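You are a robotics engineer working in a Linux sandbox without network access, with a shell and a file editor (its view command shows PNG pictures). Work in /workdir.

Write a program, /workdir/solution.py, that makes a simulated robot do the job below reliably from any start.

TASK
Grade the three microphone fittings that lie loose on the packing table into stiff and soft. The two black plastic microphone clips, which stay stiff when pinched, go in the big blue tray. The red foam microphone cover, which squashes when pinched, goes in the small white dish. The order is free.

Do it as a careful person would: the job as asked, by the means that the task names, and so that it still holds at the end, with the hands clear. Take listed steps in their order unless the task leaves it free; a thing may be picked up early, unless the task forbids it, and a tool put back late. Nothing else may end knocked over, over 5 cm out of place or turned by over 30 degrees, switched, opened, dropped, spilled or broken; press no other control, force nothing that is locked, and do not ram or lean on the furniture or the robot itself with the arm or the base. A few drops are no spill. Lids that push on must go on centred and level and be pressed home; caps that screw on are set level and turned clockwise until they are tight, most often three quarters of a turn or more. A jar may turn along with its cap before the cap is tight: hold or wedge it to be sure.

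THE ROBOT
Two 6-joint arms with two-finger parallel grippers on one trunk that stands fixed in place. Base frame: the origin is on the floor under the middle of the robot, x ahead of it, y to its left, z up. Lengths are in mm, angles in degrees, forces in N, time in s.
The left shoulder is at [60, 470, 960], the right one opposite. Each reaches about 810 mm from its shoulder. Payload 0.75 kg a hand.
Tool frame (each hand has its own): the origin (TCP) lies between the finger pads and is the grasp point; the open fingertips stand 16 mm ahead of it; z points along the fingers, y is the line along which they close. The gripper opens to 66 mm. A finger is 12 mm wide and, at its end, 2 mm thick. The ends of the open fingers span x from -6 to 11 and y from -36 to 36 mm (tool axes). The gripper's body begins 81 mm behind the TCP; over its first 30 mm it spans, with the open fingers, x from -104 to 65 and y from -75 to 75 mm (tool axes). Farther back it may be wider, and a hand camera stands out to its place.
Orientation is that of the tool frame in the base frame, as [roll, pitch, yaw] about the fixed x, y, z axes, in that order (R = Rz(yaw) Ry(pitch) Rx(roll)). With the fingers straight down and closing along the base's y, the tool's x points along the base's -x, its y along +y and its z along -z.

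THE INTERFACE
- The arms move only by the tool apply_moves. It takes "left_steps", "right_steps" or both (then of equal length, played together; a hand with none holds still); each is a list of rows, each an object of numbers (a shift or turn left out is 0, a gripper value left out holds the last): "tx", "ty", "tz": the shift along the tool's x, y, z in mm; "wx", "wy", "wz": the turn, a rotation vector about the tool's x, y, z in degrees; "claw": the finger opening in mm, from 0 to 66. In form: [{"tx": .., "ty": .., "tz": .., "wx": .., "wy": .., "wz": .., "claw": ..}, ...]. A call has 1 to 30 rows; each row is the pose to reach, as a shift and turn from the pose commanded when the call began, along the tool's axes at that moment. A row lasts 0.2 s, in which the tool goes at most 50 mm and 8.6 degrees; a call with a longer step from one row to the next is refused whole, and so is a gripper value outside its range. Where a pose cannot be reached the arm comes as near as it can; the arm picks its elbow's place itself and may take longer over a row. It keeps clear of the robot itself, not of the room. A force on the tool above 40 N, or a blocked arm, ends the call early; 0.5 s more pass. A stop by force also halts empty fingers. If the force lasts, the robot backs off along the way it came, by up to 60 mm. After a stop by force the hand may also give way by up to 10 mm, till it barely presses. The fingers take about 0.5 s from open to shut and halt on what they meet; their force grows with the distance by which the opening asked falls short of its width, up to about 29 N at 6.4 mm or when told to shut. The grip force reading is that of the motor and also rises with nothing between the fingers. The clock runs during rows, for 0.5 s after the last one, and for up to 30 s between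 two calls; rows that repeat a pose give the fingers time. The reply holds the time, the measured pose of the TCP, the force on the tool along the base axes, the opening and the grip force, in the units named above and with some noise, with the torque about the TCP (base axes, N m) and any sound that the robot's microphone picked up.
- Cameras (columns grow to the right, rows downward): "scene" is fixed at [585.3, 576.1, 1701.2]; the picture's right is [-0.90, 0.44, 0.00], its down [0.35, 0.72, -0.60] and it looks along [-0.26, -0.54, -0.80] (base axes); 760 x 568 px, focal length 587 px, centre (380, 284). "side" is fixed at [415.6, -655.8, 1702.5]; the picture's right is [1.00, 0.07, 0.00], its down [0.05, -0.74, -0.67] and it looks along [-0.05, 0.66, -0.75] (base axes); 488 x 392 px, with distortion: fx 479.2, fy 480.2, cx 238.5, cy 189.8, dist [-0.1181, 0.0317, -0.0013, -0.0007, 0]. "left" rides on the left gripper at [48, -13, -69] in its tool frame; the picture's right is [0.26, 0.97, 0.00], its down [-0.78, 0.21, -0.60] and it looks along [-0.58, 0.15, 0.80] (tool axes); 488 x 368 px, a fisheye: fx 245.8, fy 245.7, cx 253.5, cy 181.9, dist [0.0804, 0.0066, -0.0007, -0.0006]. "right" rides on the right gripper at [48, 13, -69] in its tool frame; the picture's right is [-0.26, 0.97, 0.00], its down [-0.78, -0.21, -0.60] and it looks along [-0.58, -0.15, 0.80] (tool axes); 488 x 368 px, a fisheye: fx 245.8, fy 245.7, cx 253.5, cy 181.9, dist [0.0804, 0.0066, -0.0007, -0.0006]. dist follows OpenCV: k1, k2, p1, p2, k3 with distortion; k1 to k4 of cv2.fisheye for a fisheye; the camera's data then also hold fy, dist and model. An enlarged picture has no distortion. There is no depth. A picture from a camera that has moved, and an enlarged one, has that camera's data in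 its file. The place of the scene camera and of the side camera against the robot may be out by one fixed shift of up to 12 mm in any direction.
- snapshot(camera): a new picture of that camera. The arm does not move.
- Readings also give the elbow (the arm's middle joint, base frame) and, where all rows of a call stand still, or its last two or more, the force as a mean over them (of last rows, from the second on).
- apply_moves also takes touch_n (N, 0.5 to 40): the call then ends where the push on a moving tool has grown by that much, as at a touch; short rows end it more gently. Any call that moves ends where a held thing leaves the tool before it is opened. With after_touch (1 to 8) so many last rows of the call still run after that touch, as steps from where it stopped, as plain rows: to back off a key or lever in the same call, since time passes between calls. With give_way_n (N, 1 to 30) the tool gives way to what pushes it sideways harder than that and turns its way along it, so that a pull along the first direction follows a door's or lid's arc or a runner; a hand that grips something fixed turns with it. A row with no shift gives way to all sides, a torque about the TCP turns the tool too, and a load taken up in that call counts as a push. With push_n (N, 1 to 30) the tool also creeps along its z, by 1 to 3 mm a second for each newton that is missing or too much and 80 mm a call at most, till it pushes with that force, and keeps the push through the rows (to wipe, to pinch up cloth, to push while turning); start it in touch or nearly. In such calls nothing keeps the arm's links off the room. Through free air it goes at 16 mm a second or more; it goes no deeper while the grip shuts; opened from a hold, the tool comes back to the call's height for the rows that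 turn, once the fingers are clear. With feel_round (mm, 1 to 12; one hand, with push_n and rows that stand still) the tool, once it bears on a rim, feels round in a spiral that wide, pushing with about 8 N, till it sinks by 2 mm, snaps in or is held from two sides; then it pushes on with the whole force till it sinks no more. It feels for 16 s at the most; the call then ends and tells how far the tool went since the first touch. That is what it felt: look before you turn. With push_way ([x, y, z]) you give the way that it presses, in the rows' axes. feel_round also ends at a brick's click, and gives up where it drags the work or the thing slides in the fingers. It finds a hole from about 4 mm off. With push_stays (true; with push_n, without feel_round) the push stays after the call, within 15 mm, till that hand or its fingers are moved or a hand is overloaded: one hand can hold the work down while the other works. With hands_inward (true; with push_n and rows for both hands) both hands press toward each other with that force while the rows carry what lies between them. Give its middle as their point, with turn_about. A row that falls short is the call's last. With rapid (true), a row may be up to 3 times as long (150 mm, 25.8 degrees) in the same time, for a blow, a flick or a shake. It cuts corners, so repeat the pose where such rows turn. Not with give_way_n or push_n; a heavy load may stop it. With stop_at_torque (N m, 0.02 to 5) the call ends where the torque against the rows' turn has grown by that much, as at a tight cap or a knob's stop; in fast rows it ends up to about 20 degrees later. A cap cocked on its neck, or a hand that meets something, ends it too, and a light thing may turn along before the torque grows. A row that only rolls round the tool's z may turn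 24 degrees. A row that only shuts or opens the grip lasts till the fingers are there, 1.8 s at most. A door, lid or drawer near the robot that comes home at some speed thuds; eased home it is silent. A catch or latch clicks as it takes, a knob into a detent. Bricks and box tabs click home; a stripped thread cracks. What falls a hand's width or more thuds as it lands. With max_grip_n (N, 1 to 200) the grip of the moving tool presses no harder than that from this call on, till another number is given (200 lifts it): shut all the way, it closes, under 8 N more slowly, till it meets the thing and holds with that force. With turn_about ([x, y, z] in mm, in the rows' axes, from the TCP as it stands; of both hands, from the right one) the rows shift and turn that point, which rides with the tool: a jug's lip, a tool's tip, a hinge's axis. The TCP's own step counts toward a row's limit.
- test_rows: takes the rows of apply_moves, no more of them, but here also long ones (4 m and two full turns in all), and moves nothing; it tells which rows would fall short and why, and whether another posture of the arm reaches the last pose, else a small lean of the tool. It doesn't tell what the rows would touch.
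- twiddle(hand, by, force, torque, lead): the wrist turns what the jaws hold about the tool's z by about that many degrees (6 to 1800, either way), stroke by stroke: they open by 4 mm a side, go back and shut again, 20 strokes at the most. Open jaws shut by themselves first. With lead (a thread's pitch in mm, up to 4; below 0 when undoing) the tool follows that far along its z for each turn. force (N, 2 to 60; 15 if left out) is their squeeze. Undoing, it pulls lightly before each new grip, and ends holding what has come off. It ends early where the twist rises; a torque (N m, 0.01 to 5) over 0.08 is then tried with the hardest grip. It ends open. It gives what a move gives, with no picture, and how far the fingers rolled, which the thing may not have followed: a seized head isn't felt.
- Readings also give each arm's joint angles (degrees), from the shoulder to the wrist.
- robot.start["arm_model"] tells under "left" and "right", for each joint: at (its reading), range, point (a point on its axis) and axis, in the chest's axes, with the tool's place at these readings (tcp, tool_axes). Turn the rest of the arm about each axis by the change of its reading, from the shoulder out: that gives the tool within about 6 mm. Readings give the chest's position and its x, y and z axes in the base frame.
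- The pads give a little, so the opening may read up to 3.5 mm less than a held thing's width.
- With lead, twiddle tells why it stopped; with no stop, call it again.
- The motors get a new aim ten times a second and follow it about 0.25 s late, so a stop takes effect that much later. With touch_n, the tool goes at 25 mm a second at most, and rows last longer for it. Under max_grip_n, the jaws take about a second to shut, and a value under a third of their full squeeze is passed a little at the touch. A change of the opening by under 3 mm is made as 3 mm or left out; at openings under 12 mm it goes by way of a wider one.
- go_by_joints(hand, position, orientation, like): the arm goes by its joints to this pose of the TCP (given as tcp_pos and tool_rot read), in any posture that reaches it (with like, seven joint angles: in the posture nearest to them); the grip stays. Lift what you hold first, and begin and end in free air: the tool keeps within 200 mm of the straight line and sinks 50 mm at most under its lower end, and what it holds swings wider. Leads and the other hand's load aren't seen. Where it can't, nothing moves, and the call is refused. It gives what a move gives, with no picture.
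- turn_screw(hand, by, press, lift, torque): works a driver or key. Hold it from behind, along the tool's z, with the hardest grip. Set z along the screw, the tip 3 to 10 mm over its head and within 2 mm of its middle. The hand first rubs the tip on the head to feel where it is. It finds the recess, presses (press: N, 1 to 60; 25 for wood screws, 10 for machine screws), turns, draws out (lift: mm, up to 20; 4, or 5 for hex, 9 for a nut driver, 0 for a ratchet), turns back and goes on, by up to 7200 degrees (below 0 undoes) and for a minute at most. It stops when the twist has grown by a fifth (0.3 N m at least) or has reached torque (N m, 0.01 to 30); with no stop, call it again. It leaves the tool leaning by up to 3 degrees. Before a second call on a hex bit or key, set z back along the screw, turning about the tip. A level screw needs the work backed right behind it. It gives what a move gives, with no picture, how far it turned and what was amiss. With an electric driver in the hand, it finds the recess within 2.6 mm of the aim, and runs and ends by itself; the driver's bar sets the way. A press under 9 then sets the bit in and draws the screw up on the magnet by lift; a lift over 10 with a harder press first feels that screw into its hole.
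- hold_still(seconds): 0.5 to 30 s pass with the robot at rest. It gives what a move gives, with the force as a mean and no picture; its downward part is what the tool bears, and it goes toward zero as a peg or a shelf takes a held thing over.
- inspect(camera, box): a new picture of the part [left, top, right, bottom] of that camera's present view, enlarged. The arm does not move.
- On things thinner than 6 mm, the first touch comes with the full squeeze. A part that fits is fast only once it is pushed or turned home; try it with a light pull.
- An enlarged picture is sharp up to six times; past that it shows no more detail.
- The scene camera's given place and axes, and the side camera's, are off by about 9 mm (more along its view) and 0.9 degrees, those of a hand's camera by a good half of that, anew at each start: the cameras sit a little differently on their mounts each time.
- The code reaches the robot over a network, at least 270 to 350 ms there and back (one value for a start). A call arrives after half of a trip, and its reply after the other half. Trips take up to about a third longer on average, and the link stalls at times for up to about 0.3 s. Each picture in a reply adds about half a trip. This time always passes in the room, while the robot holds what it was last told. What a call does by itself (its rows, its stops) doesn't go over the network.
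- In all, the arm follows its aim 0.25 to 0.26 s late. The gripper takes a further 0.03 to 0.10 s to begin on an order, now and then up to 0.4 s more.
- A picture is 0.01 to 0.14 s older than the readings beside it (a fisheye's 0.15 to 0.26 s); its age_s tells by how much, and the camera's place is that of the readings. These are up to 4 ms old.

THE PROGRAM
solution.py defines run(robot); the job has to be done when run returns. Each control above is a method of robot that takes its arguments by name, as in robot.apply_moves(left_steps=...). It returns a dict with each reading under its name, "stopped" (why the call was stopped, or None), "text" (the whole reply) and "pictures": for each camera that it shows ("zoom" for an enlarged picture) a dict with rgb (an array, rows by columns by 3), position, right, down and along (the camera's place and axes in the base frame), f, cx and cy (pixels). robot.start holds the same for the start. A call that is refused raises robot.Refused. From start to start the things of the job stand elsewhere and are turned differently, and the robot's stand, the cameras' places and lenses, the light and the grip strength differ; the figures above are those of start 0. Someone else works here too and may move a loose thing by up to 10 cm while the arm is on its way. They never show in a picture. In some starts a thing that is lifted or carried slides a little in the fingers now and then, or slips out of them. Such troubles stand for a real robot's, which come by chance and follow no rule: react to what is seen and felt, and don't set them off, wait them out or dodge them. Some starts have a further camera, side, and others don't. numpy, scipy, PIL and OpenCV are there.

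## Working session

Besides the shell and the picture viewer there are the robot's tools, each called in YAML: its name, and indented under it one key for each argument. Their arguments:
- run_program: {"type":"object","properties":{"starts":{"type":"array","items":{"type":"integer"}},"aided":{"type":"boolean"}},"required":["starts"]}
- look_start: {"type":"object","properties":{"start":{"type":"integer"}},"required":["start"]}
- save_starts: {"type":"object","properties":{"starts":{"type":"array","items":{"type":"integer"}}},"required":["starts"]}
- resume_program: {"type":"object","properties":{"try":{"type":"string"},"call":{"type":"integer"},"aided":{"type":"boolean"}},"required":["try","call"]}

Start 0 reads:
time_s: 0.0
left_tcp_pos: [341.0, 242.5, 1097.0]
left_tool_rot: [179.7, -0.5, -180.0]
left_wrist_force: [0.0, 0.2, -0.5]
left_moment: [0.01, -0.03, -0.01]
left_finger_gap: 66.0
left_gripper_force: 0.0
left_joint angles: [38.9, 1.2, 0.0, 81.5, 0.1, 97.8, 38.9]
left_elbow: [111.0, 429.0, 1259.1]
right_tcp_pos: [300.6, -470.3, 1158.5]
right_tool_rot: [-179.8, -0.3, 180.0]
right_wrist_force: [-0.4, 0.8, 0.0]
right_moment: [0.01, 0.04, 0.0]
right_finger_gap: 66.0
right_gripper_force: 0.0
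right_joint angles: [0.0, -19.3, 0.0, 90.7, -0.2, 108.9, -0.1]
right_elbow: [17.1, -470.0, 1263.1]
chest position: [0.0, 0.0, 960.0]
chest axes: [[1.0, 0.0, 0.0], [0.0, 1.0, 0.0], [0.0, 0.0, 1.0]]
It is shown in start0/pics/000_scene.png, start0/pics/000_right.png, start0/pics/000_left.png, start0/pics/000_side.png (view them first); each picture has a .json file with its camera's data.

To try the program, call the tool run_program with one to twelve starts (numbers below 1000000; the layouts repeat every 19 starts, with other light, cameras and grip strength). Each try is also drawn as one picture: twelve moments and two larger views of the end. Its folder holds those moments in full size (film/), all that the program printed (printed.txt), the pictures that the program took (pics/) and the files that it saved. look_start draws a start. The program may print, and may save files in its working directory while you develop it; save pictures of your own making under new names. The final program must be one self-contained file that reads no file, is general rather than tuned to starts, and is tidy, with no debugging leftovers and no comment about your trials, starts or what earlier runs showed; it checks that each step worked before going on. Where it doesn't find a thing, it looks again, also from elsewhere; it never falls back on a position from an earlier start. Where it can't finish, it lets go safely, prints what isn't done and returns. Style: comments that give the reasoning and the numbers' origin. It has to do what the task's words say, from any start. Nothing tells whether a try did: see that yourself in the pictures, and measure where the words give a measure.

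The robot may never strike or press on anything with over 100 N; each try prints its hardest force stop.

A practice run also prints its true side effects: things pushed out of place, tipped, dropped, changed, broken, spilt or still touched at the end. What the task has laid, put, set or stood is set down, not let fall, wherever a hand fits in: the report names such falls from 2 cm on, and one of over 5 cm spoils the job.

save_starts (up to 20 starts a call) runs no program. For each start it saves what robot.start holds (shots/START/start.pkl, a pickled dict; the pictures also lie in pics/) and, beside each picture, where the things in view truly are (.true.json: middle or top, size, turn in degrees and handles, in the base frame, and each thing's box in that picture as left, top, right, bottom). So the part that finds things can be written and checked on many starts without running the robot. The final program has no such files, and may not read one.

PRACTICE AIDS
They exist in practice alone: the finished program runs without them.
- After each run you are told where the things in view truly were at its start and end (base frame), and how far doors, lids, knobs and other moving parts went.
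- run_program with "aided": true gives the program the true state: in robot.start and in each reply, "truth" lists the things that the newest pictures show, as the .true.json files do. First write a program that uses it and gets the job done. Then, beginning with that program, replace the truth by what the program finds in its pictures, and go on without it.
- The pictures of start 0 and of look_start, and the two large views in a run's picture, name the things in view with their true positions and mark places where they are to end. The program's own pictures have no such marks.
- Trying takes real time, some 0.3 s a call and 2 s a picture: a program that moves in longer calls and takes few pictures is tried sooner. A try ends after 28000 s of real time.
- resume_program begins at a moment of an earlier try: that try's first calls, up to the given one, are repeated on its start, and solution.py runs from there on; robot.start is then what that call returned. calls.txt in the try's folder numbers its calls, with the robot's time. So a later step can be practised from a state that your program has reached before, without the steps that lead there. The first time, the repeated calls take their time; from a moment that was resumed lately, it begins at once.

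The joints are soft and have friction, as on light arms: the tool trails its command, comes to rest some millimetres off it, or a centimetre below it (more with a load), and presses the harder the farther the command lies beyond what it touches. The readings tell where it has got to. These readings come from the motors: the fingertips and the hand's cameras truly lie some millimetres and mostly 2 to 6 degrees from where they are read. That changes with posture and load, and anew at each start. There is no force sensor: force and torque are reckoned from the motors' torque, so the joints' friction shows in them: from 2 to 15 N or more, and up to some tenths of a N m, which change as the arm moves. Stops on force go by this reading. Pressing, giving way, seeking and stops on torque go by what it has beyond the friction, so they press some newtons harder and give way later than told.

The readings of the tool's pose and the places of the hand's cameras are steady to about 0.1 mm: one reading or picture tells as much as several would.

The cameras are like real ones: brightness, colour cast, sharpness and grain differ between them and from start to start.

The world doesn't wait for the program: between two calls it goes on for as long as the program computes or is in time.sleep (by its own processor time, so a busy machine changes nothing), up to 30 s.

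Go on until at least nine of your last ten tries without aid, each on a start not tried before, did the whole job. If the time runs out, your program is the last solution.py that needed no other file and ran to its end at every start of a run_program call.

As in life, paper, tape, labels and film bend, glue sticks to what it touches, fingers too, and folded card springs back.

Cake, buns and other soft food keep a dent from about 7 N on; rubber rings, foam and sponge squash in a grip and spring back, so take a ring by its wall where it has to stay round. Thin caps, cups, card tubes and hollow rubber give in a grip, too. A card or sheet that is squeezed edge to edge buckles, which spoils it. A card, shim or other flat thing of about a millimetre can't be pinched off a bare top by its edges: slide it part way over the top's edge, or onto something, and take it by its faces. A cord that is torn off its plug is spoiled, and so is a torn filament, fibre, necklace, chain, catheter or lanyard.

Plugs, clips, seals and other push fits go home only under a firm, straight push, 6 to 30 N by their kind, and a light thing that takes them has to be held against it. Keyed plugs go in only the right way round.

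```bash
cd /workdir; ls -laR . | head -60; cat start0/pics/*.json; nproc; python3 -V; python3 -c "import cv2, scipy, numpy; print(cv2.__version__, scipy.__version__, numpy.__version__)"; pip list 2>/dev/null
```

```text
.:
total 16
drwxr-xr-x  4 agent agent 4096 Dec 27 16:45 .
drwxr-xr-x 22 root  root  4096 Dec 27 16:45 ..
drwxr-xr-x  2 agent agent 4096 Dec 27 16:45 pics
drwxr-xr-x  3 agent agent 4096 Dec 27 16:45 start0

./pics:
total 8
drwxr-xr-x 2 agent agent 4096 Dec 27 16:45 .
drwxr-xr-x 4 agent agent 4096 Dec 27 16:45 ..

./start0:
total 12
drwxr-xr-x 3 agent agent 4096 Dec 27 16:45 .
drwxr-xr-x 4 agent agent 4096 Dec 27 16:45 ..
drwxr-xr-x 2 agent agent 4096 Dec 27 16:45 pics

./start0/pics:
total 1528
drwxr-xr-x 2 agent agent   4096 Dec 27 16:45 .
drwxr-xr-x 3 agent agent   4096 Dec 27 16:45 ..
-rw-r--r-- 1 agent agent    270 Jan  1  1970 000_left.json
-rw-r--r-- 1 agent agent 256981 Jan  1  1970 000_left.png
-rw-r--r-- 1 agent agent    276 Jan  1  1970 000_right.json
-rw-r--r-- 1 agent agent 242370 Jan  1  1970 000_right.png
-rw-r--r-- 1 agent agent    194 Jan  1  1970 000_scene.json
-rw-r--r-- 1 agent agent 752349 Jan  1  1970 000_scene.png
-rw-r--r-- 1 agent agent    275 Jan  1  1970 000_side.json
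-rw-r--r-- 1 agent agent 280627 Jan  1  1970 000_side.png
{"position": [294.6, 230.1, 1165.7], "right": [-0.2558, 0.9667, 0.0073], "down": [0.7808, 0.2022, 0.5913], "along": [0.57, 0.157, -0.8064], "f": 245.8, "cx": 253.5, "cy": 181.9, "fy": 245.7, "dist": [0.0804, 0.0066, -0.0007, -0.0006], "model": "fisheye", "age_s": 0.181}{"position": [254.1, -457.4, 1228.3], "right": [0.2568, 0.9665, -0.0032], "down": [0.7786, -0.2049, 0.5932], "along": [0.5726, -0.1548, -0.8051], "f": 245.8, "cx": 253.5, "cy": 181.9, "fy": 245.7, "dist": [0.0804, 0.0066, -0.0007, -0.0006], "model": "fisheye", "age_s": 0.206}{"position": [585.3, 576.1, 1701.2], "right": [-0.8991, 0.4377, 0.0], "down": [0.349, 0.7171, -0.6033], "along": [-0.264, -0.5424, -0.7975], "f": 587.2, "cx": 380.0, "cy": 284.0, "age_s": 0.058}{"position": [415.6, -655.8, 1702.5], "right": [0.9974, 0.0715, 0.0], "down": [0.0533, -0.744, -0.6661], "along": [-0.0476, 0.6644, -0.7459], "f": 479.2, "cx": 238.5, "cy": 189.8, "fy": 480.2, "dist": [-0.1181, 0.0317, -0.0013, -0.0007, 0], "model": "radial", "age_s": 0.054}2
Python 3.13.15
4.12.0 1.16.1 2.3.5
```

View /workdir/start0/pics/000_scene.png

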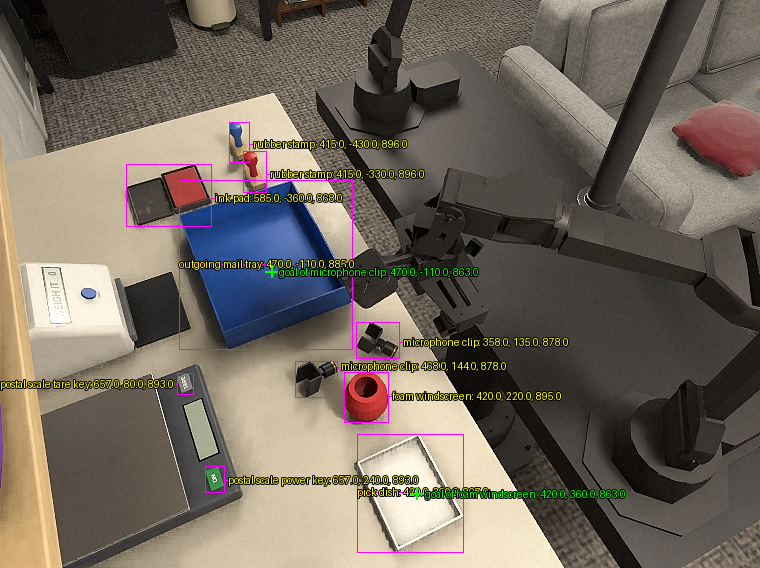

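View /workdir/start0/pics/000_side.png

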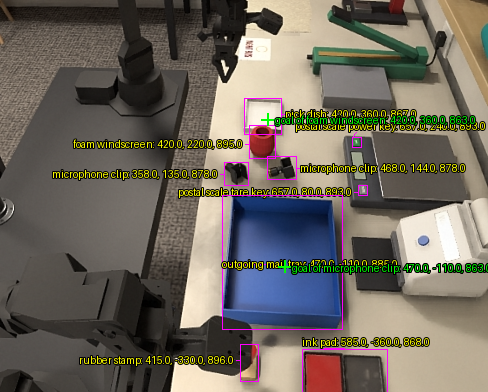

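View /workdir/start0/pics/000_left.png

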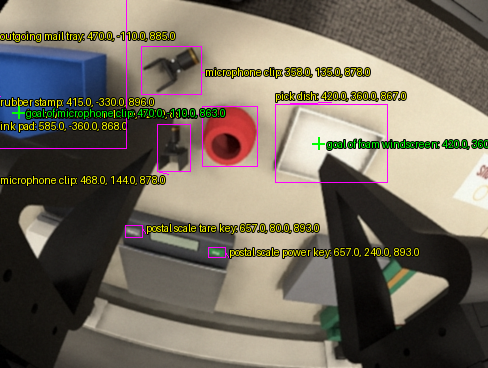

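View /workdir/start0/pics/000_right.png

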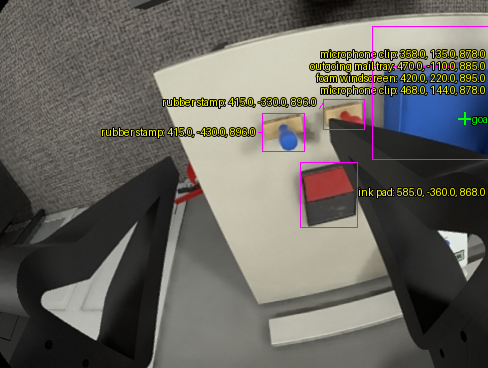

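save_starts:
  starts: [0,1,2,3,4,5,6,7,8,9,10,11,12,13,14,15,16,17,18]

```text
shots/0: start.pkl, pics/000_scene.true.json, pics/000_right.true.json, pics/000_left.true.json, pics/000_side.true.json
shots/1: start.pkl, pics/000_scene.true.json, pics/000_right.true.json, pics/000_left.true.json, pics/000_side.true.json
shots/2: start.pkl, pics/000_scene.true.json, pics/000_right.true.json, pics/000_left.true.json, pics/000_side.true.json
shots/3: start.pkl, pics/000_scene.true.json, pics/000_right.true.json, pics/000_left.true.json, pics/000_side.true.json
shots/4: start.pkl, pics/000_scene.true.json, pics/000_right.true.json, pics/000_left.true.json, pics/000_side.true.json
shots/5: start.pkl, pics/000_scene.true.json, pics/000_right.true.json, pics/000_left.true.json, pics/000_side.true.json
shots/6: start.pkl, pics/000_scene.true.json, pics/000_right.true.json, pics/000_left.true.json, pics/000_side.true.json
shots/7: start.pkl, pics/000_scene.true.json, pics/000_right.true.json, pics/000_left.true.json, pics/000_side.true.json
shots/8: start.pkl, pics/000_scene.true.json, pics/000_right.true.json, pics/000_left.true.json, pics/000_side.true.json
shots/9: start.pkl, pics/000_scene.true.json, pics/000_right.true.json, pics/000_left.true.json, pics/000_side.true.json
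shots/10: start.pkl, pics/000_scene.true.json, pics/000_right.true.json, pics/000_left.true.json, pics/000_side.true.json
shots/11: start.pkl, pics/000_scene.true.json, pics/000_right.true.json, pics/000_left.true.json, pics/000_side.true.json
shots/12: start.pkl, pics/000_scene.true.json, pics/000_right.true.json, pics/000_left.true.json, pics/000_side.true.json
shots/13: start.pkl, pics/000_scene.true.json, pics/000_right.true.json, pics/000_left.true.json, pics/000_side.true.json
shots/14: start.pkl, pics/000_scene.true.json, pics/000_right.true.json, pics/000_left.true.json, pics/000_side.true.json
shots/15: start.pkl, pics/000_scene.true.json, pics/000_right.true.json, pics/000_left.true.json, pics/000_side.true.json
shots/16: start.pkl, pics/000_scene.true.json, pics/000_right.true.json, pics/000_left.true.json, pics/000_side.true.json
shots/17: start.pkl, pics/000_scene.true.json, pics/000_right.true.json, pics/000_left.true.json, pics/000_side.true.json
shots/18: start.pkl, pics/000_scene.true.json, pics/000_right.true.json, pics/000_left.true.json, pics/000_side.true.json
```

```bash
cd /workdir; ls shots/0 shots/0/pics; cat shots/0/pics/000_scene.true.json; python3 -c "
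import pickle
s=pickle.load(open('shots/0/start.pkl','rb'))
for k,v in s.items():
    if k=='pictures':
        for c,p in v.items(): print(c,{a:(b if a!='rgb' else b.shape) for a,b in p.items()})
    else: print(k,repr(v))
"
```

```text
shots/0:
pics
start.pkl

shots/0/pics:
000_left.json
000_left.png
000_left.true.json
000_right.json
000_right.png
000_right.true.json
000_scene.json
000_scene.png
000_scene.true.json
000_side.json
000_side.png
000_side.true.json
{"time_s": 0.0, "things": [{"name": "microphone clip", "centre": [358.0, 135.0, 878.0], "size": [34.0, 60.0, 40.0], "yaw": 39.0, "tilt": 15, "foot_top_z": [851.0, 905.0], "box": [356, 322, 399, 358]}, {"name": "outgoing mail tray", "top": [470.0, -110.0, 863.0], "size": [270.0, 210.0], "yaw": 90.0}, {"name": "microphone clip", "centre": [468.0, 144.0, 878.0], "size": [34.0, 60.0, 40.0], "yaw": 103.0, "tilt": 15, "foot_top_z": [851.0, 905.0], "box": [295, 361, 337, 397]}, {"name": "foam windscreen", "centre": [420.0, 220.0, 895.0], "corners": [[392.0, 204.0, 891.0], [436.0, 192.0, 891.0], [448.0, 236.0, 891.0], [404.0, 248.0, 891.0]], "top_z": 930.0, "box": [344, 372, 388, 422]}, {"name": "pick dish", "top": [420.0, 360.0, 863.0], "size": [120.0, 90.0], "yaw": 90.0}, {"name": "pick dish", "centre": [420.0, 360.0, 867.0], "size": [130.0, 100.0, 14.0], "yaw": 90.0, "tilt": 0, "foot_top_z": [860.0, 874.0], "box": [357, 434, 463, 552]}, {"name": "rubber stamp", "centre": [415.0, -430.0, 896.0], "size": [62.0, 28.0, 72.0], "yaw": -90.0, "tilt": 0, "foot_top_z": [860.0, 932.0], "box": [229, 122, 249, 162]}, {"name": "rubber stamp", "centre": [415.0, -330.0, 896.0], "size": [62.0, 28.0, 72.0], "yaw": -90.0, "tilt": 0, "foot_top_z": [860.0, 932.0], "box": [243, 151, 266, 192]}, {"name": "postal scale power key", "centre":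 [657.0, 240.0, 893.0], "handles": [[657.0, 240.0, 895.0]], "moves": "slides", "axis": [0.0, 0.0, -1.0], "now": -0.0, "shut_open": [0.0, 3.0], "box": [205, 466, 224, 492]}, {"name": "ink pad", "centre": [585.0, -360.0, 868.0], "size": [110.0, 144.0, 16.0], "yaw": -90.0, "tilt": 0, "foot_top_z": [860.0, 876.0], "box": [126, 164, 211, 226]}, {"name": "postal scale tare key", "centre": [657.0, 80.0, 893.0], "handles": [[657.0, 80.0, 895.0]], "moves": "slides", "axis": [0.0, 0.0, -1.0], "now": -0.0, "shut_open": [0.0, 3.0], "box": [177, 373, 193, 394]}, {"name": "outgoing mail tray", "centre": [470.0, -110.0, 885.0], "size": [280.0, 220.0, 50.0], "yaw": 90.0, "tilt": 0, "foot_top_z": [860.0, 910.0], "box": [179, 180, 352, 349]}]}stopped None
text 'time_s: 0.0\nleft_tcp_pos: [341.0, 242.5, 1097.0]\nleft_tool_rot: [179.7, -0.5, -180.0]\nleft_wrist_force: [0.0, 0.2, -0.5]\nleft_moment: [0.01, -0.03, -0.01]\nleft_finger_gap: 66.0\nleft_gripper_force: 0.0\nleft_joint angles: [38.9, 1.2, 0.0, 81.5, 0.1, 97.8, 38.9]\nleft_elbow: [111.0, 429.0, 1259.1]\nright_tcp_pos: [300.6, -470.3, 1158.5]\nright_tool_rot: [-179.8, -0.3, 180.0]\nright_wrist_force: [-0.4, 0.8, 0.0]\nright_moment: [0.01, 0.04, 0.0]\nright_finger_gap: 66.0\nright_gripper_force: 0.0\nright_joint angles: [0.0, -19.3, 0.0, 90.7, -0.2, 108.9, -0.1]\nright_elbow: [17.1, -470.0, 1263.1]\nchest position: [0.0, 0.0, 960.0]\nchest axes: [[1.0, 0.0, 0.0], [0.0, 1.0, 0.0], [0.0, 0.0, 1.0]]'
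time_s 0.0
left_tcp_pos [341.0, 242.5, 1097.0]
left_tool_rot [179.7, -0.5, -180.0]
left_wrist_force [0.0, 0.2, -0.5]
left_moment [0.01, -0.03, -0.01]
left_finger_gap 66.0
left_gripper_force 0.0
left_joint angles [38.9, 1.2, 0.0, 81.5, 0.1, 97.8, 38.9]
left_elbow [111.0, 429.0, 1259.1]
right_tcp_pos [300.6, -470.3, 1158.5]
right_tool_rot [-179.8, -0.3, 180.0]
right_wrist_force [-0.4, 0.8, 0.0]
right_moment [0.01, 0.04, 0.0]
right_finger_gap 66.0
right_gripper_force 0.0
right_joint angles [0.0, -19.3, 0.0, 90.7, -0.2, 108.9, -0.1]
right_elbow [17.1, -470.0, 1263.1]
chest position [0.0, 0.0, 960.0]
chest axes [[1.0, 0.0, 0.0], [0.0, 1.0, 0.0], [0.0, 0.0, 1.0]]
scene {'position': array([ 585.3,  576.1, 1701.2]), 'right': array([-0.8991,  0.4377,  0.    ]), 'down': array([ 0.349 ,  0.7171, -0.6033]), 'along': array([-0.264 , -0.5424, -0.7975]), 'f': 587.2, 'cx': 380.0, 'cy': 284.0, 'age_s': 0.058, 'rgb': (568, 760, 3)}
right {'position': array([ 254.1, -457.4, 1228.3]), 'right': array([ 0.2568,  0.9665, -0.0032]), 'down': array([ 0.7786, -0.2049,  0.5932]), 'along': array([ 0.5726, -0.1548, -0.8051]), 'f': 245.8, 'cx': 253.5, 'cy': 181.9, 'fy': 245.7, 'dist': array([ 0.0804,  0.0066, -0.0007, -0.0006]), 'model': 'fisheye', 'age_s': 0.206, 'rgb': (368, 488, 3)}
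left {'position': array([ 294.6,  230.1, 1165.7]), 'right': array([-0.2558,  0.9667,  0.0073]), 'down': array([0.7808, 0.2022, 0.5913]), 'along': array([ 0.57  ,  0.157 , -0.8064]), 'f': 245.8, 'cx': 253.5, 'cy': 181.9, 'fy': 245.7, 'dist': array([ 0.0804,  0.0066, -0.0007, -0.0006]), 'model': 'fisheye', 'age_s': 0.181, 'rgb': (368, 488, 3)}
side {'position': array([ 415.6, -655.8, 1702.5]), 'right': array([0.9974, 0.0715, 0.    ]), 'down': array([ 0.0533, -0.744 , -0.6661]), 'along': array([-0.0476,  0.6644, -0.7459]), 'f': 479.2, 'cx': 238.5, 'cy': 189.8, 'fy': 480.2, 'dist': array([-0.1181,  0.0317, -0.0013, -0.0007,  0.    ]), 'model': 'radial', 'age_s': 0.054, 'rgb': (392, 488, 3)}
arm_model {'left': {'at': [38.92, 1.2, 0.0, 81.54, 0.13, 97.82, 38.91], 'range': [[-175.0, 175.0], [-104.0, 70.0], [0.0, 0.0], [2.0, 178.0], [-175.0, 175.0], [-105.0, 126.0], [-175.0, 175.0]], 'point': [[60.0, 470.0, -48.0], [60.0, 470.0, 0.0], [60.0, 470.0, 0.0], [111.2, 428.7, 298.7], [265.6, 304.0, 324.0], [342.7, 241.7, 336.6], [341.8, 242.2, 231.9]], 'axis': [[0.0, 0.0, -1.0], [0.6282, 0.778, 0.0], [0.0, 0.0, 0.0], [0.6282, 0.778, 0.0], [-0.7718, 0.6232, -0.1264], [0.6284, 0.7779, -0.0022], [0.0089, -0.0044, 1.0]], 'slides': [False, False, False, False, False, False, False], 'tcp': [341.0, 242.6, 136.9], 'tool_axes': [[-1.0, -0.0004, 0.0081], [-0.0004, 1.0, 0.0044], [-0.0081, 0.0044, -1.0]]}, 'right': {'at': [0.04, -19.27, 0.0, 90.7, -0.19, 108.89, -0.06], 'range': [[-175.0, 175.0], [-104.0, 70.0], [0.0, 0.0], [2.0, 178.0], [-175.0, 175.0], [-105.0, 126.0], [-175.0, 175.0]], 'point': [[60.0, -470.0, -48.1], [60.0, -470.0, 0.0], [60.0, -470.0, 0.0], [17.2, -470.0, 302.8], [206.8, -469.9, 366.5], [301.6, -469.9, 398.4], [301.0, -470.2, 293.6]], 'axis': [[0.0, 0.0, 1.0], [-0.0006, 1.0,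 0.0], [0.0, 0.0, 0.0], [-0.0006, 1.0, 0.0], [0.9479, 0.0006, 0.3184], [0.0004, 1.0, -0.0031], [-0.0055, -0.0031, -1.0]], 'slides': [False, False, False, False, False, False, False], 'tcp': [300.6, -470.5, 198.6], 'tool_axes': [[-1.0, 0.0002, 0.0047], [0.0002, 1.0, -0.0031], [-0.0047, -0.0031, -1.0]]}}
```

```bash
cd /workdir; cat > summ.py <<'E'
import pickle,json,sys,glob
for i in map(int,sys.argv[1:]):
    s=pickle.load(open(f'shots/{i}/start.pkl','rb'))
    T={}
    for f in glob.glob(f'shots/{i}/pics/*.true.json'):
        for t in json.load(open(f))['things']:
            T[(t['name'],tuple(t.get('centre',t.get('top'))))]=t
    print('==',i,list(s['pictures']),s['left_tcp_pos'],s['left_tool_rot'],s['right_tcp_pos'],s['chest position'], 'scene',s['pictures']['scene']['position'],s['pictures']['scene']['f'])
    for k,t in sorted(T.items()):
        if any(w in k[0] for w in ['clip','foam','tray','dish']) and 'centre' in t: print('   ',k,t.get('size'),t.get('yaw'),t.get('tilt'),t.get('foot_top_z'),t.get('top_z'))
    print('    others:',sorted(set(k[0] for k in T if not any(w in k[0] for w in ['clip','foam','tray','dish']))))
E
python3 summ.py $(seq 0 18)
python3 -c "
import pickle,numpy as np,cv2
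for g in range(4):
    ims=[]
    for i in range(g*6,min(19,g*6+6)):
        s=pickle.load(open(f'shots/{i}/start.pkl','rb'))
        im=s['pictures']['scene']['rgb'][:,:,::-1].copy(); cv2.putText(im,str(i),(10,30),0,1,(0,255,255),2); ims.append(cv2.resize(im,(760,568)))
    while len(ims)<6: ims.append(ims[0]*0)
    cv2.imwrite(f'/tmp/m{g}.png',np.vstack([np.hstack(ims[:3]),np.hstack(ims[3:])]))
"
```

```text
== 0 ['scene', 'right', 'left', 'side'] [341.0, 242.5, 1097.0] [179.7, -0.5, -180.0] [300.6, -470.3, 1158.5] [0.0, 0.0, 960.0] scene [ 585.3  576.1 1701.2] 587.2
    ('foam windscreen', (420.0, 220.0, 895.0)) None None None None 930.0
    ('microphone clip', (358.0, 135.0, 878.0)) [34.0, 60.0, 40.0] 39.0 15 [851.0, 905.0] None
    ('microphone clip', (468.0, 144.0, 878.0)) [34.0, 60.0, 40.0] 103.0 15 [851.0, 905.0] None
    ('outgoing mail tray', (470.0, -110.0, 885.0)) [280.0, 220.0, 50.0] 90.0 0 [860.0, 910.0] None
    ('pick dish', (420.0, 360.0, 867.0)) [130.0, 100.0, 14.0] 90.0 0 [860.0, 874.0] None
    others: ['ink pad', 'postal scale power key', 'postal scale tare key', 'rubber stamp']
== 1 ['scene', 'right', 'left', 'side'] [335.3, 333.3, 1138.8] [179.8, -0.4, 179.9] [300.5, -470.6, 1158.4] [0.2, -0.1, 960.0] scene [ 555.7 -549.7 1788. ] 697.1
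    ('foam windscreen', (420.0, 270.0, 895.0)) None None None None 930.0
    ('microphone clip', (435.0, 179.0, 878.0)) [34.0, 60.0, 40.0] -120.0 15 [851.0, 905.0] None
    ('microphone clip', (568.0, 240.0, 878.0)) [34.0, 60.0, 40.0] -107.0 15 [851.0, 905.0] None
    ('pick dish', (420.0, 410.0, 867.0)) [130.0, 100.0, 14.0] 90.0 0 [860.0, 874.0] None
    others: ['ink pad', 'postal scale power key', 'rubber stamp']
== 2 ['scene', 'right', 'left', 'side'] [295.1, 196.3, 1145.1] [179.6, -0.3, 180.0] [287.9, -36.9, 1094.2] [0.1, -0.0, 960.0] scene [ 648.2 -525.7 1583.9] 591.3
    ('foam windscreen', (420.0, 220.0, 895.0)) None None None None 930.0
    ('microphone clip', (363.0, 122.0, 878.0)) [34.0, 60.0, 40.0] 163.0 15 [851.0, 905.0] None
    ('microphone clip', (515.0, 178.0, 878.0)) [34.0, 60.0, 40.0] 119.0 15 [851.0, 905.0] None
    ('outgoing mail tray', (470.0, -110.0, 885.0)) [280.0, 220.0, 50.0] 90.0 0 [860.0, 910.0] None
    ('pick dish', (420.0, 360.0, 867.0)) [130.0, 100.0, 14.0] 90.0 0 [860.0, 874.0] None
    others: ['postal scale power key', 'postal scale tare key', 'rubber stamp']
== 3 ['scene', 'right', 'left', 'side'] [288.9, 205.7, 1118.5] [179.6, -0.3, -180.0] [286.1, -47.4, 1095.0] [0.1, -0.1, 960.1] scene [ 193.4  776.9 1522.8] 601.4
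    ('foam windscreen', (420.0, 220.0, 895.0)) None None None None 930.0
    ('microphone clip', (391.0, 131.0, 878.0)) [34.0, 60.0, 40.0] -129.0 15 [851.0, 905.0] None
    ('microphone clip', (506.0, 188.0, 878.0)) [34.0, 60.0, 40.0] 159.0 15 [851.0, 905.0] None
    ('outgoing mail tray', (470.0, -110.0, 885.0)) [280.0, 220.0, 50.0] 90.0 0 [860.0, 910.0] None
    ('pick dish', (420.0, 360.0, 867.0)) [130.0, 100.0, 14.0] 90.0 0 [860.0, 874.0] None
    others: ['postal scale power key', 'postal scale tare key', 'rubber stamp']
== 4 ['scene', 'right', 'left', 'side'] [290.7, 202.7, 1142.1] [179.5, -0.5, 180.0] [276.1, -88.4, 1096.1] [-0.1, 0.1, 960.1] scene [ 491.7  530.  1735.8] 625.7
    ('foam windscreen', (420.0, 170.0, 895.0)) None None None None 930.0
    ('microphone clip', (381.0, 61.0, 878.0)) [34.0, 60.0, 40.0] -96.0 15 [851.0, 905.0] None
    ('microphone clip', (590.0, 138.0, 878.0)) [34.0, 60.0, 40.0] 169.0 15 [851.0, 905.0] None
    ('outgoing mail tray', (470.0, -160.0, 885.0)) [280.0, 220.0, 50.0] 90.0 0 [860.0, 910.0] None
    ('pick dish', (420.0, 310.0, 867.0)) [130.0, 100.0, 14.0] 90.0 0 [860.0, 874.0] None
    others: ['postal scale power key', 'postal scale tare key', 'rubber stamp']
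== 5 ['scene', 'right', 'left', 'side'] [340.0, 244.5, 1096.7] [179.5, -0.5, -180.0] [276.9, -86.2, 1095.2] [-0.0, 0.0, 960.0] scene [ 505.2 -568.  1642.1] 612.6
    ('foam windscreen', (420.0, 170.0, 895.0)) None None None None 930.0
    ('microphone clip', (465.0, 65.0, 878.0)) [34.0, 60.0, 40.0] 80.0 15 [851.0, 905.0] None
    ('microphone clip', (547.0, 111.0, 878.0)) [34.0, 60.0, 40.0] 113.0 15 [851.0, 905.0] None
    ('outgoing mail tray', (470.0, -160.0, 885.0)) [280.0, 220.0, 50.0] 90.0 0 [860.0, 910.0] None
    ('pick dish', (420.0, 310.0, 867.0)) [130.0, 100.0, 14.0] 90.0 0 [860.0, 874.0] None
    others: ['postal scale power key', 'postal scale tare key', 'rubber stamp']
== 6 ['scene', 'right', 'left', 'side'] [365.4, 317.8, 1097.1] [179.7, -0.5, 179.9] [289.4, -23.6, 1094.0] [0.0, -0.0, 960.0] scene [ 468.1 -427.8 1734.1] 643.1
    ('foam windscreen', (470.0, 220.0, 895.0)) None None None None 930.0
    ('microphone clip', (355.0, 101.0, 878.0)) [34.0, 60.0, 40.0] 40.0 15 [851.0, 905.0] None
    ('microphone clip', (584.0, 157.0, 878.0)) [34.0, 60.0, 40.0] -97.0 15 [851.0, 905.0] None
    ('outgoing mail tray', (520.0, -110.0, 885.0)) [280.0, 220.0, 50.0] 90.0 0 [860.0, 910.0] None
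    ('pick dish', (470.0, 360.0, 867.0)) [130.0, 100.0, 14.0] 90.0 0 [860.0, 874.0] None
    others: ['postal scale power key', 'rubber stamp', 'sealer timer knob']
== 7 ['scene', 'right', 'left', 'side'] [295.2, 196.0, 1129.8] [179.5, -0.3, 179.9] [281.4, -71.9, 1118.8] [-0.0, 0.1, 959.9] scene [ 569.3 -564.2 1644.1] 583.4
    ('foam windscreen', (470.0, 170.0, 895.0)) None None None None 930.0
    ('microphone clip', (446.0, 75.0, 878.0)) [34.0, 60.0, 40.0] 110.0 15 [851.0, 905.0] None
    ('microphone clip', (595.0, 109.0, 878.0)) [34.0, 60.0, 40.0] -38.0 15 [851.0, 905.0] None
    ('outgoing mail tray', (520.0, -160.0, 885.0)) [280.0, 220.0, 50.0] 90.0 0 [860.0, 910.0] None
    ('pick dish', (470.0, 310.0, 867.0)) [130.0, 100.0, 14.0] 90.0 0 [860.0, 874.0] None
    others: ['rubber stamp']
== 8 ['scene', 'right', 'left', 'side'] [280.4, 217.6, 1127.5] [179.6, -0.3, 180.0] [300.5, -470.1, 1158.0] [0.0, 0.0, 959.9] scene [ 558.8  578.2 1708.6] 580.4
    ('foam windscreen', (420.0, 220.0, 895.0)) None None None None 930.0
    ('microphone clip', (325.0, 88.0, 878.0)) [34.0, 60.0, 40.0] -135.0 15 [851.0, 905.0] None
    ('microphone clip', (539.0, 244.0, 878.0)) [34.0, 60.0, 40.0] -70.0 15 [851.0, 905.0] None
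    ('pick dish', (420.0, 360.0, 867.0)) [130.0, 100.0, 14.0] 90.0 0 [860.0, 874.0] None
    others: ['ink pad', 'postal scale power key', 'rubber stamp']
== 9 ['scene', 'right', 'left', 'side'] [341.6, 241.7, 1096.8] [179.6, -0.5, 179.9] [278.4, -80.4, 1116.4] [-0.1, -0.2, 960.1] scene [ 582.6 -744.4 1942.4] 780.3
    ('foam windscreen', (420.0, 170.0, 895.0)) None None None None 930.0
    ('microphone clip', (315.0, -12.0, 878.0)) [34.0, 60.0, 40.0] -34.0 15 [851.0, 905.0] None
    ('microphone clip', (567.0, 96.0, 878.0)) [34.0, 60.0, 40.0] -44.0 15 [851.0, 905.0] None
    ('outgoing mail tray', (470.0, -160.0, 885.0)) [280.0, 220.0, 50.0] 90.0 0 [860.0, 910.0] None
    ('pick dish', (420.0, 310.0, 867.0)) [130.0, 100.0, 14.0] 90.0 0 [860.0, 874.0] None
    others: ['postal scale power key', 'postal scale tare key', 'rubber stamp']
== 10 ['scene', 'right', 'left', 'side'] [309.7, 172.5, 1096.8] [179.5, -0.4, 179.9] [277.2, -85.4, 1095.8] [-0.2, -0.1, 960.1] scene [ 398.   546.2 1732.7] 591.4
    ('foam windscreen', (420.0, 170.0, 895.0)) None None None None 930.0
    ('microphone clip', (328.0, 127.0, 878.0)) [34.0, 60.0, 40.0] -12.0 15 [851.0, 905.0] None
    ('microphone clip', (571.0, 115.0, 878.0)) [34.0, 60.0, 40.0] 90.0 15 [851.0, 905.0] None
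    ('outgoing mail tray', (470.0, -160.0, 885.0)) [280.0, 220.0, 50.0] 90.0 0 [860.0, 910.0] None
    ('pick dish', (420.0, 310.0, 867.0)) [130.0, 100.0, 14.0] 90.0 0 [860.0, 874.0] None
    others: ['postal scale power key', 'postal scale tare key', 'rubber stamp']
== 11 ['scene', 'right', 'left', 'side'] [311.6, 169.1, 1097.6] [179.6, -0.2, -180.0] [272.9, -98.4, 1129.6] [-0.1, 0.1, 960.0] scene [ 343.9 -629.4 1584.5] 681.4
    ('foam windscreen', (470.0, 170.0, 895.0)) None None None None 930.0
    ('microphone clip', (442.0, 98.0, 878.0)) [34.0, 60.0, 40.0] -73.0 15 [851.0, 905.0] None
    ('microphone clip', (574.0, 46.0, 878.0)) [34.0, 60.0, 40.0] 3.0 15 [851.0, 905.0] None
    ('outgoing mail tray', (520.0, -160.0, 885.0)) [280.0, 220.0, 50.0] 90.0 0 [860.0, 910.0] None
    ('pick dish', (470.0, 310.0, 867.0)) [130.0, 100.0, 14.0] 90.0 0 [860.0, 874.0] None
    others: ['postal scale power key', 'rubber stamp']
== 12 ['scene', 'right', 'left', 'side'] [293.2, 199.2, 1096.5] [179.4, -0.5, -180.0] [287.0, -42.9, 1094.9] [0.2, 0.2, 959.9] scene [ 334.2  790.6 1536.9] 594.2
    ('foam windscreen', (420.0, 220.0, 895.0)) None None None None 930.0
    ('microphone clip', (414.0, 137.0, 878.0)) [34.0, 60.0, 40.0] -95.0 15 [851.0, 905.0] None
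    ('microphone clip', (505.0, 168.0, 878.0)) [34.0, 60.0, 40.0] -49.0 15 [851.0, 905.0] None
    ('outgoing mail tray', (470.0, -110.0, 885.0)) [280.0, 220.0, 50.0] 90.0 0 [860.0, 910.0] None
    ('pick dish', (420.0, 360.0, 867.0)) [130.0, 100.0, 14.0] 90.0 0 [860.0, 874.0] None
    others: ['postal scale power key', 'postal scale tare key', 'rubber stamp']
== 13 ['scene', 'right', 'left', 'side'] [377.7, 282.3, 1097.2] [179.7, -0.4, -180.0] [288.0, -39.2, 1094.5] [0.1, 0.1, 960.0] scene [ 683.8 -370.1 1737.9] 780.3
    ('foam windscreen', (420.0, 170.0, 895.0)) None None None None 930.0
    ('microphone clip', (486.0, 74.0, 878.0)) [34.0, 60.0, 40.0] -131.0 15 [851.0, 905.0] None
    ('microphone clip', (564.0, 174.0, 878.0)) [34.0, 60.0, 40.0] -85.0 15 [851.0, 905.0] None
    ('outgoing mail tray', (470.0, -160.0, 885.0)) [280.0, 220.0, 50.0] 90.0 0 [860.0, 910.0] None
    ('pick dish', (420.0, 310.0, 867.0)) [130.0, 100.0, 14.0] 90.0 0 [860.0, 874.0] None
    others: ['postal scale power key', 'postal scale tare key', 'print transfer', 'rubber stamp', 'sealer arm']
== 14 ['scene', 'right', 'left', 'side'] [328.2, 259.4, 1097.2] [179.7, -0.4, 179.9] [284.5, -57.4, 1095.7] [0.3, -0.3, 959.9] scene [ 644.7  791.7 1457.5] 658.8
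    ('foam windscreen', (420.0, 220.0, 895.0)) None None None None 930.0
    ('microphone clip', (312.0, 139.0, 878.0)) [34.0, 60.0, 40.0] -62.0 15 [851.0, 905.0] None
    ('microphone clip', (483.0, 233.0, 878.0)) [34.0, 60.0, 40.0] 171.0 15 [851.0, 905.0] None
    ('outgoing mail tray', (470.0, -110.0, 885.0)) [280.0, 220.0, 50.0] 90.0 0 [860.0, 910.0] None
    ('pick dish', (420.0, 360.0, 867.0)) [130.0, 100.0, 14.0] 90.0 0 [860.0, 874.0] None
    others: ['postal scale power key', 'postal scale tare key', 'rubber stamp']
== 15 ['scene', 'right', 'left', 'side'] [295.7, 195.0, 1132.0] [179.6, -0.4, 179.9] [275.4, -91.6, 1095.4] [0.1, 0.0, 960.0] scene [ 506.   656.4 1630.4] 614.7
    ('foam windscreen', (420.0, 170.0, 895.0)) None None None None 930.0
    ('microphone clip', (368.0, 43.0, 878.0)) [34.0, 60.0, 40.0] 28.0 15 [851.0, 905.0] None
    ('microphone clip', (500.0, 41.0, 878.0)) [34.0, 60.0, 40.0] -50.0 15 [851.0, 905.0] None
    ('outgoing mail tray', (470.0, -160.0, 885.0)) [280.0, 220.0, 50.0] 90.0 0 [860.0, 910.0] None
    ('pick dish', (420.0, 310.0, 867.0)) [130.0, 100.0, 14.0] 90.0 0 [860.0, 874.0] None
    others: ['postal scale power key', 'postal scale tare key', 'rubber stamp']
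== 16 ['scene', 'right', 'left', 'side'] [293.6, 198.9, 1143.9] [179.5, -0.3, 180.0] [287.3, -39.6, 1094.8] [-0.0, -0.1, 960.2] scene [ 198.7 1103.8 1676.1] 780.3
    ('foam windscreen', (420.0, 220.0, 895.0)) None None None None 930.0
    ('microphone clip', (445.0, 77.0, 878.0)) [34.0, 60.0, 40.0] -62.0 15 [851.0, 905.0] None
    ('microphone clip', (536.0, 82.0, 878.0)) [34.0, 60.0, 40.0] -108.0 15 [851.0, 905.0] None
    ('outgoing mail tray', (470.0, -110.0, 885.0)) [280.0, 220.0, 50.0] 90.0 0 [860.0, 910.0] None
    ('pick dish', (420.0, 360.0, 867.0)) [130.0, 100.0, 14.0] 90.0 0 [860.0, 874.0] None
    others: ['postal scale power key', 'postal scale tare key', 'rubber stamp']
== 17 ['scene', 'right', 'left', 'side'] [275.5, 223.1, 1156.1] [179.6, -0.4, 179.9] [289.3, -22.7, 1093.9] [-0.1, -0.0, 959.9] scene [ 577.9  784.3 1498.5] 629.1
    ('foam windscreen', (420.0, 220.0, 895.0)) None None None None 930.0
    ('microphone clip', (405.0, 120.0, 878.0)) [34.0, 60.0, 40.0] 95.0 15 [851.0, 905.0] None
    ('microphone clip', (592.0, 154.0, 878.0)) [34.0, 60.0, 40.0] 172.0 15 [851.0, 905.0] None
    ('outgoing mail tray', (470.0, -110.0, 885.0)) [280.0, 220.0, 50.0] 90.0 0 [860.0, 910.0] None
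    ('pick dish', (420.0, 360.0, 867.0)) [130.0, 100.0, 14.0] 90.0 0 [860.0, 874.0] None
    others: ['postal scale tare key', 'rubber stamp']
== 18 ['scene', 'right', 'left', 'side'] [312.6, 278.2, 1152.4] [179.7, -0.5, 179.9] [287.6, -39.4, 1095.4] [0.0, 0.2, 960.0] scene [ 469.8  699.8 1632.6] 585.6
    ('foam windscreen', (420.0, 220.0, 895.0)) None None None None 930.0
    ('microphone clip', (380.0, 104.0, 878.0)) [34.0, 60.0, 40.0] -134.0 15 [851.0, 905.0] None
    ('microphone clip', (576.0, 242.0, 878.0)) [34.0, 60.0, 40.0] -45.0 15 [851.0, 905.0] None
    ('outgoing mail tray', (470.0, -110.0, 885.0)) [280.0, 220.0, 50.0] 90.0 0 [860.0, 910.0] None
    ('pick dish', (420.0, 360.0, 867.0)) [130.0, 100.0, 14.0] 90.0 0 [860.0, 874.0] None
    others: ['postal scale power key', 'postal scale tare key', 'rubber stamp']
```

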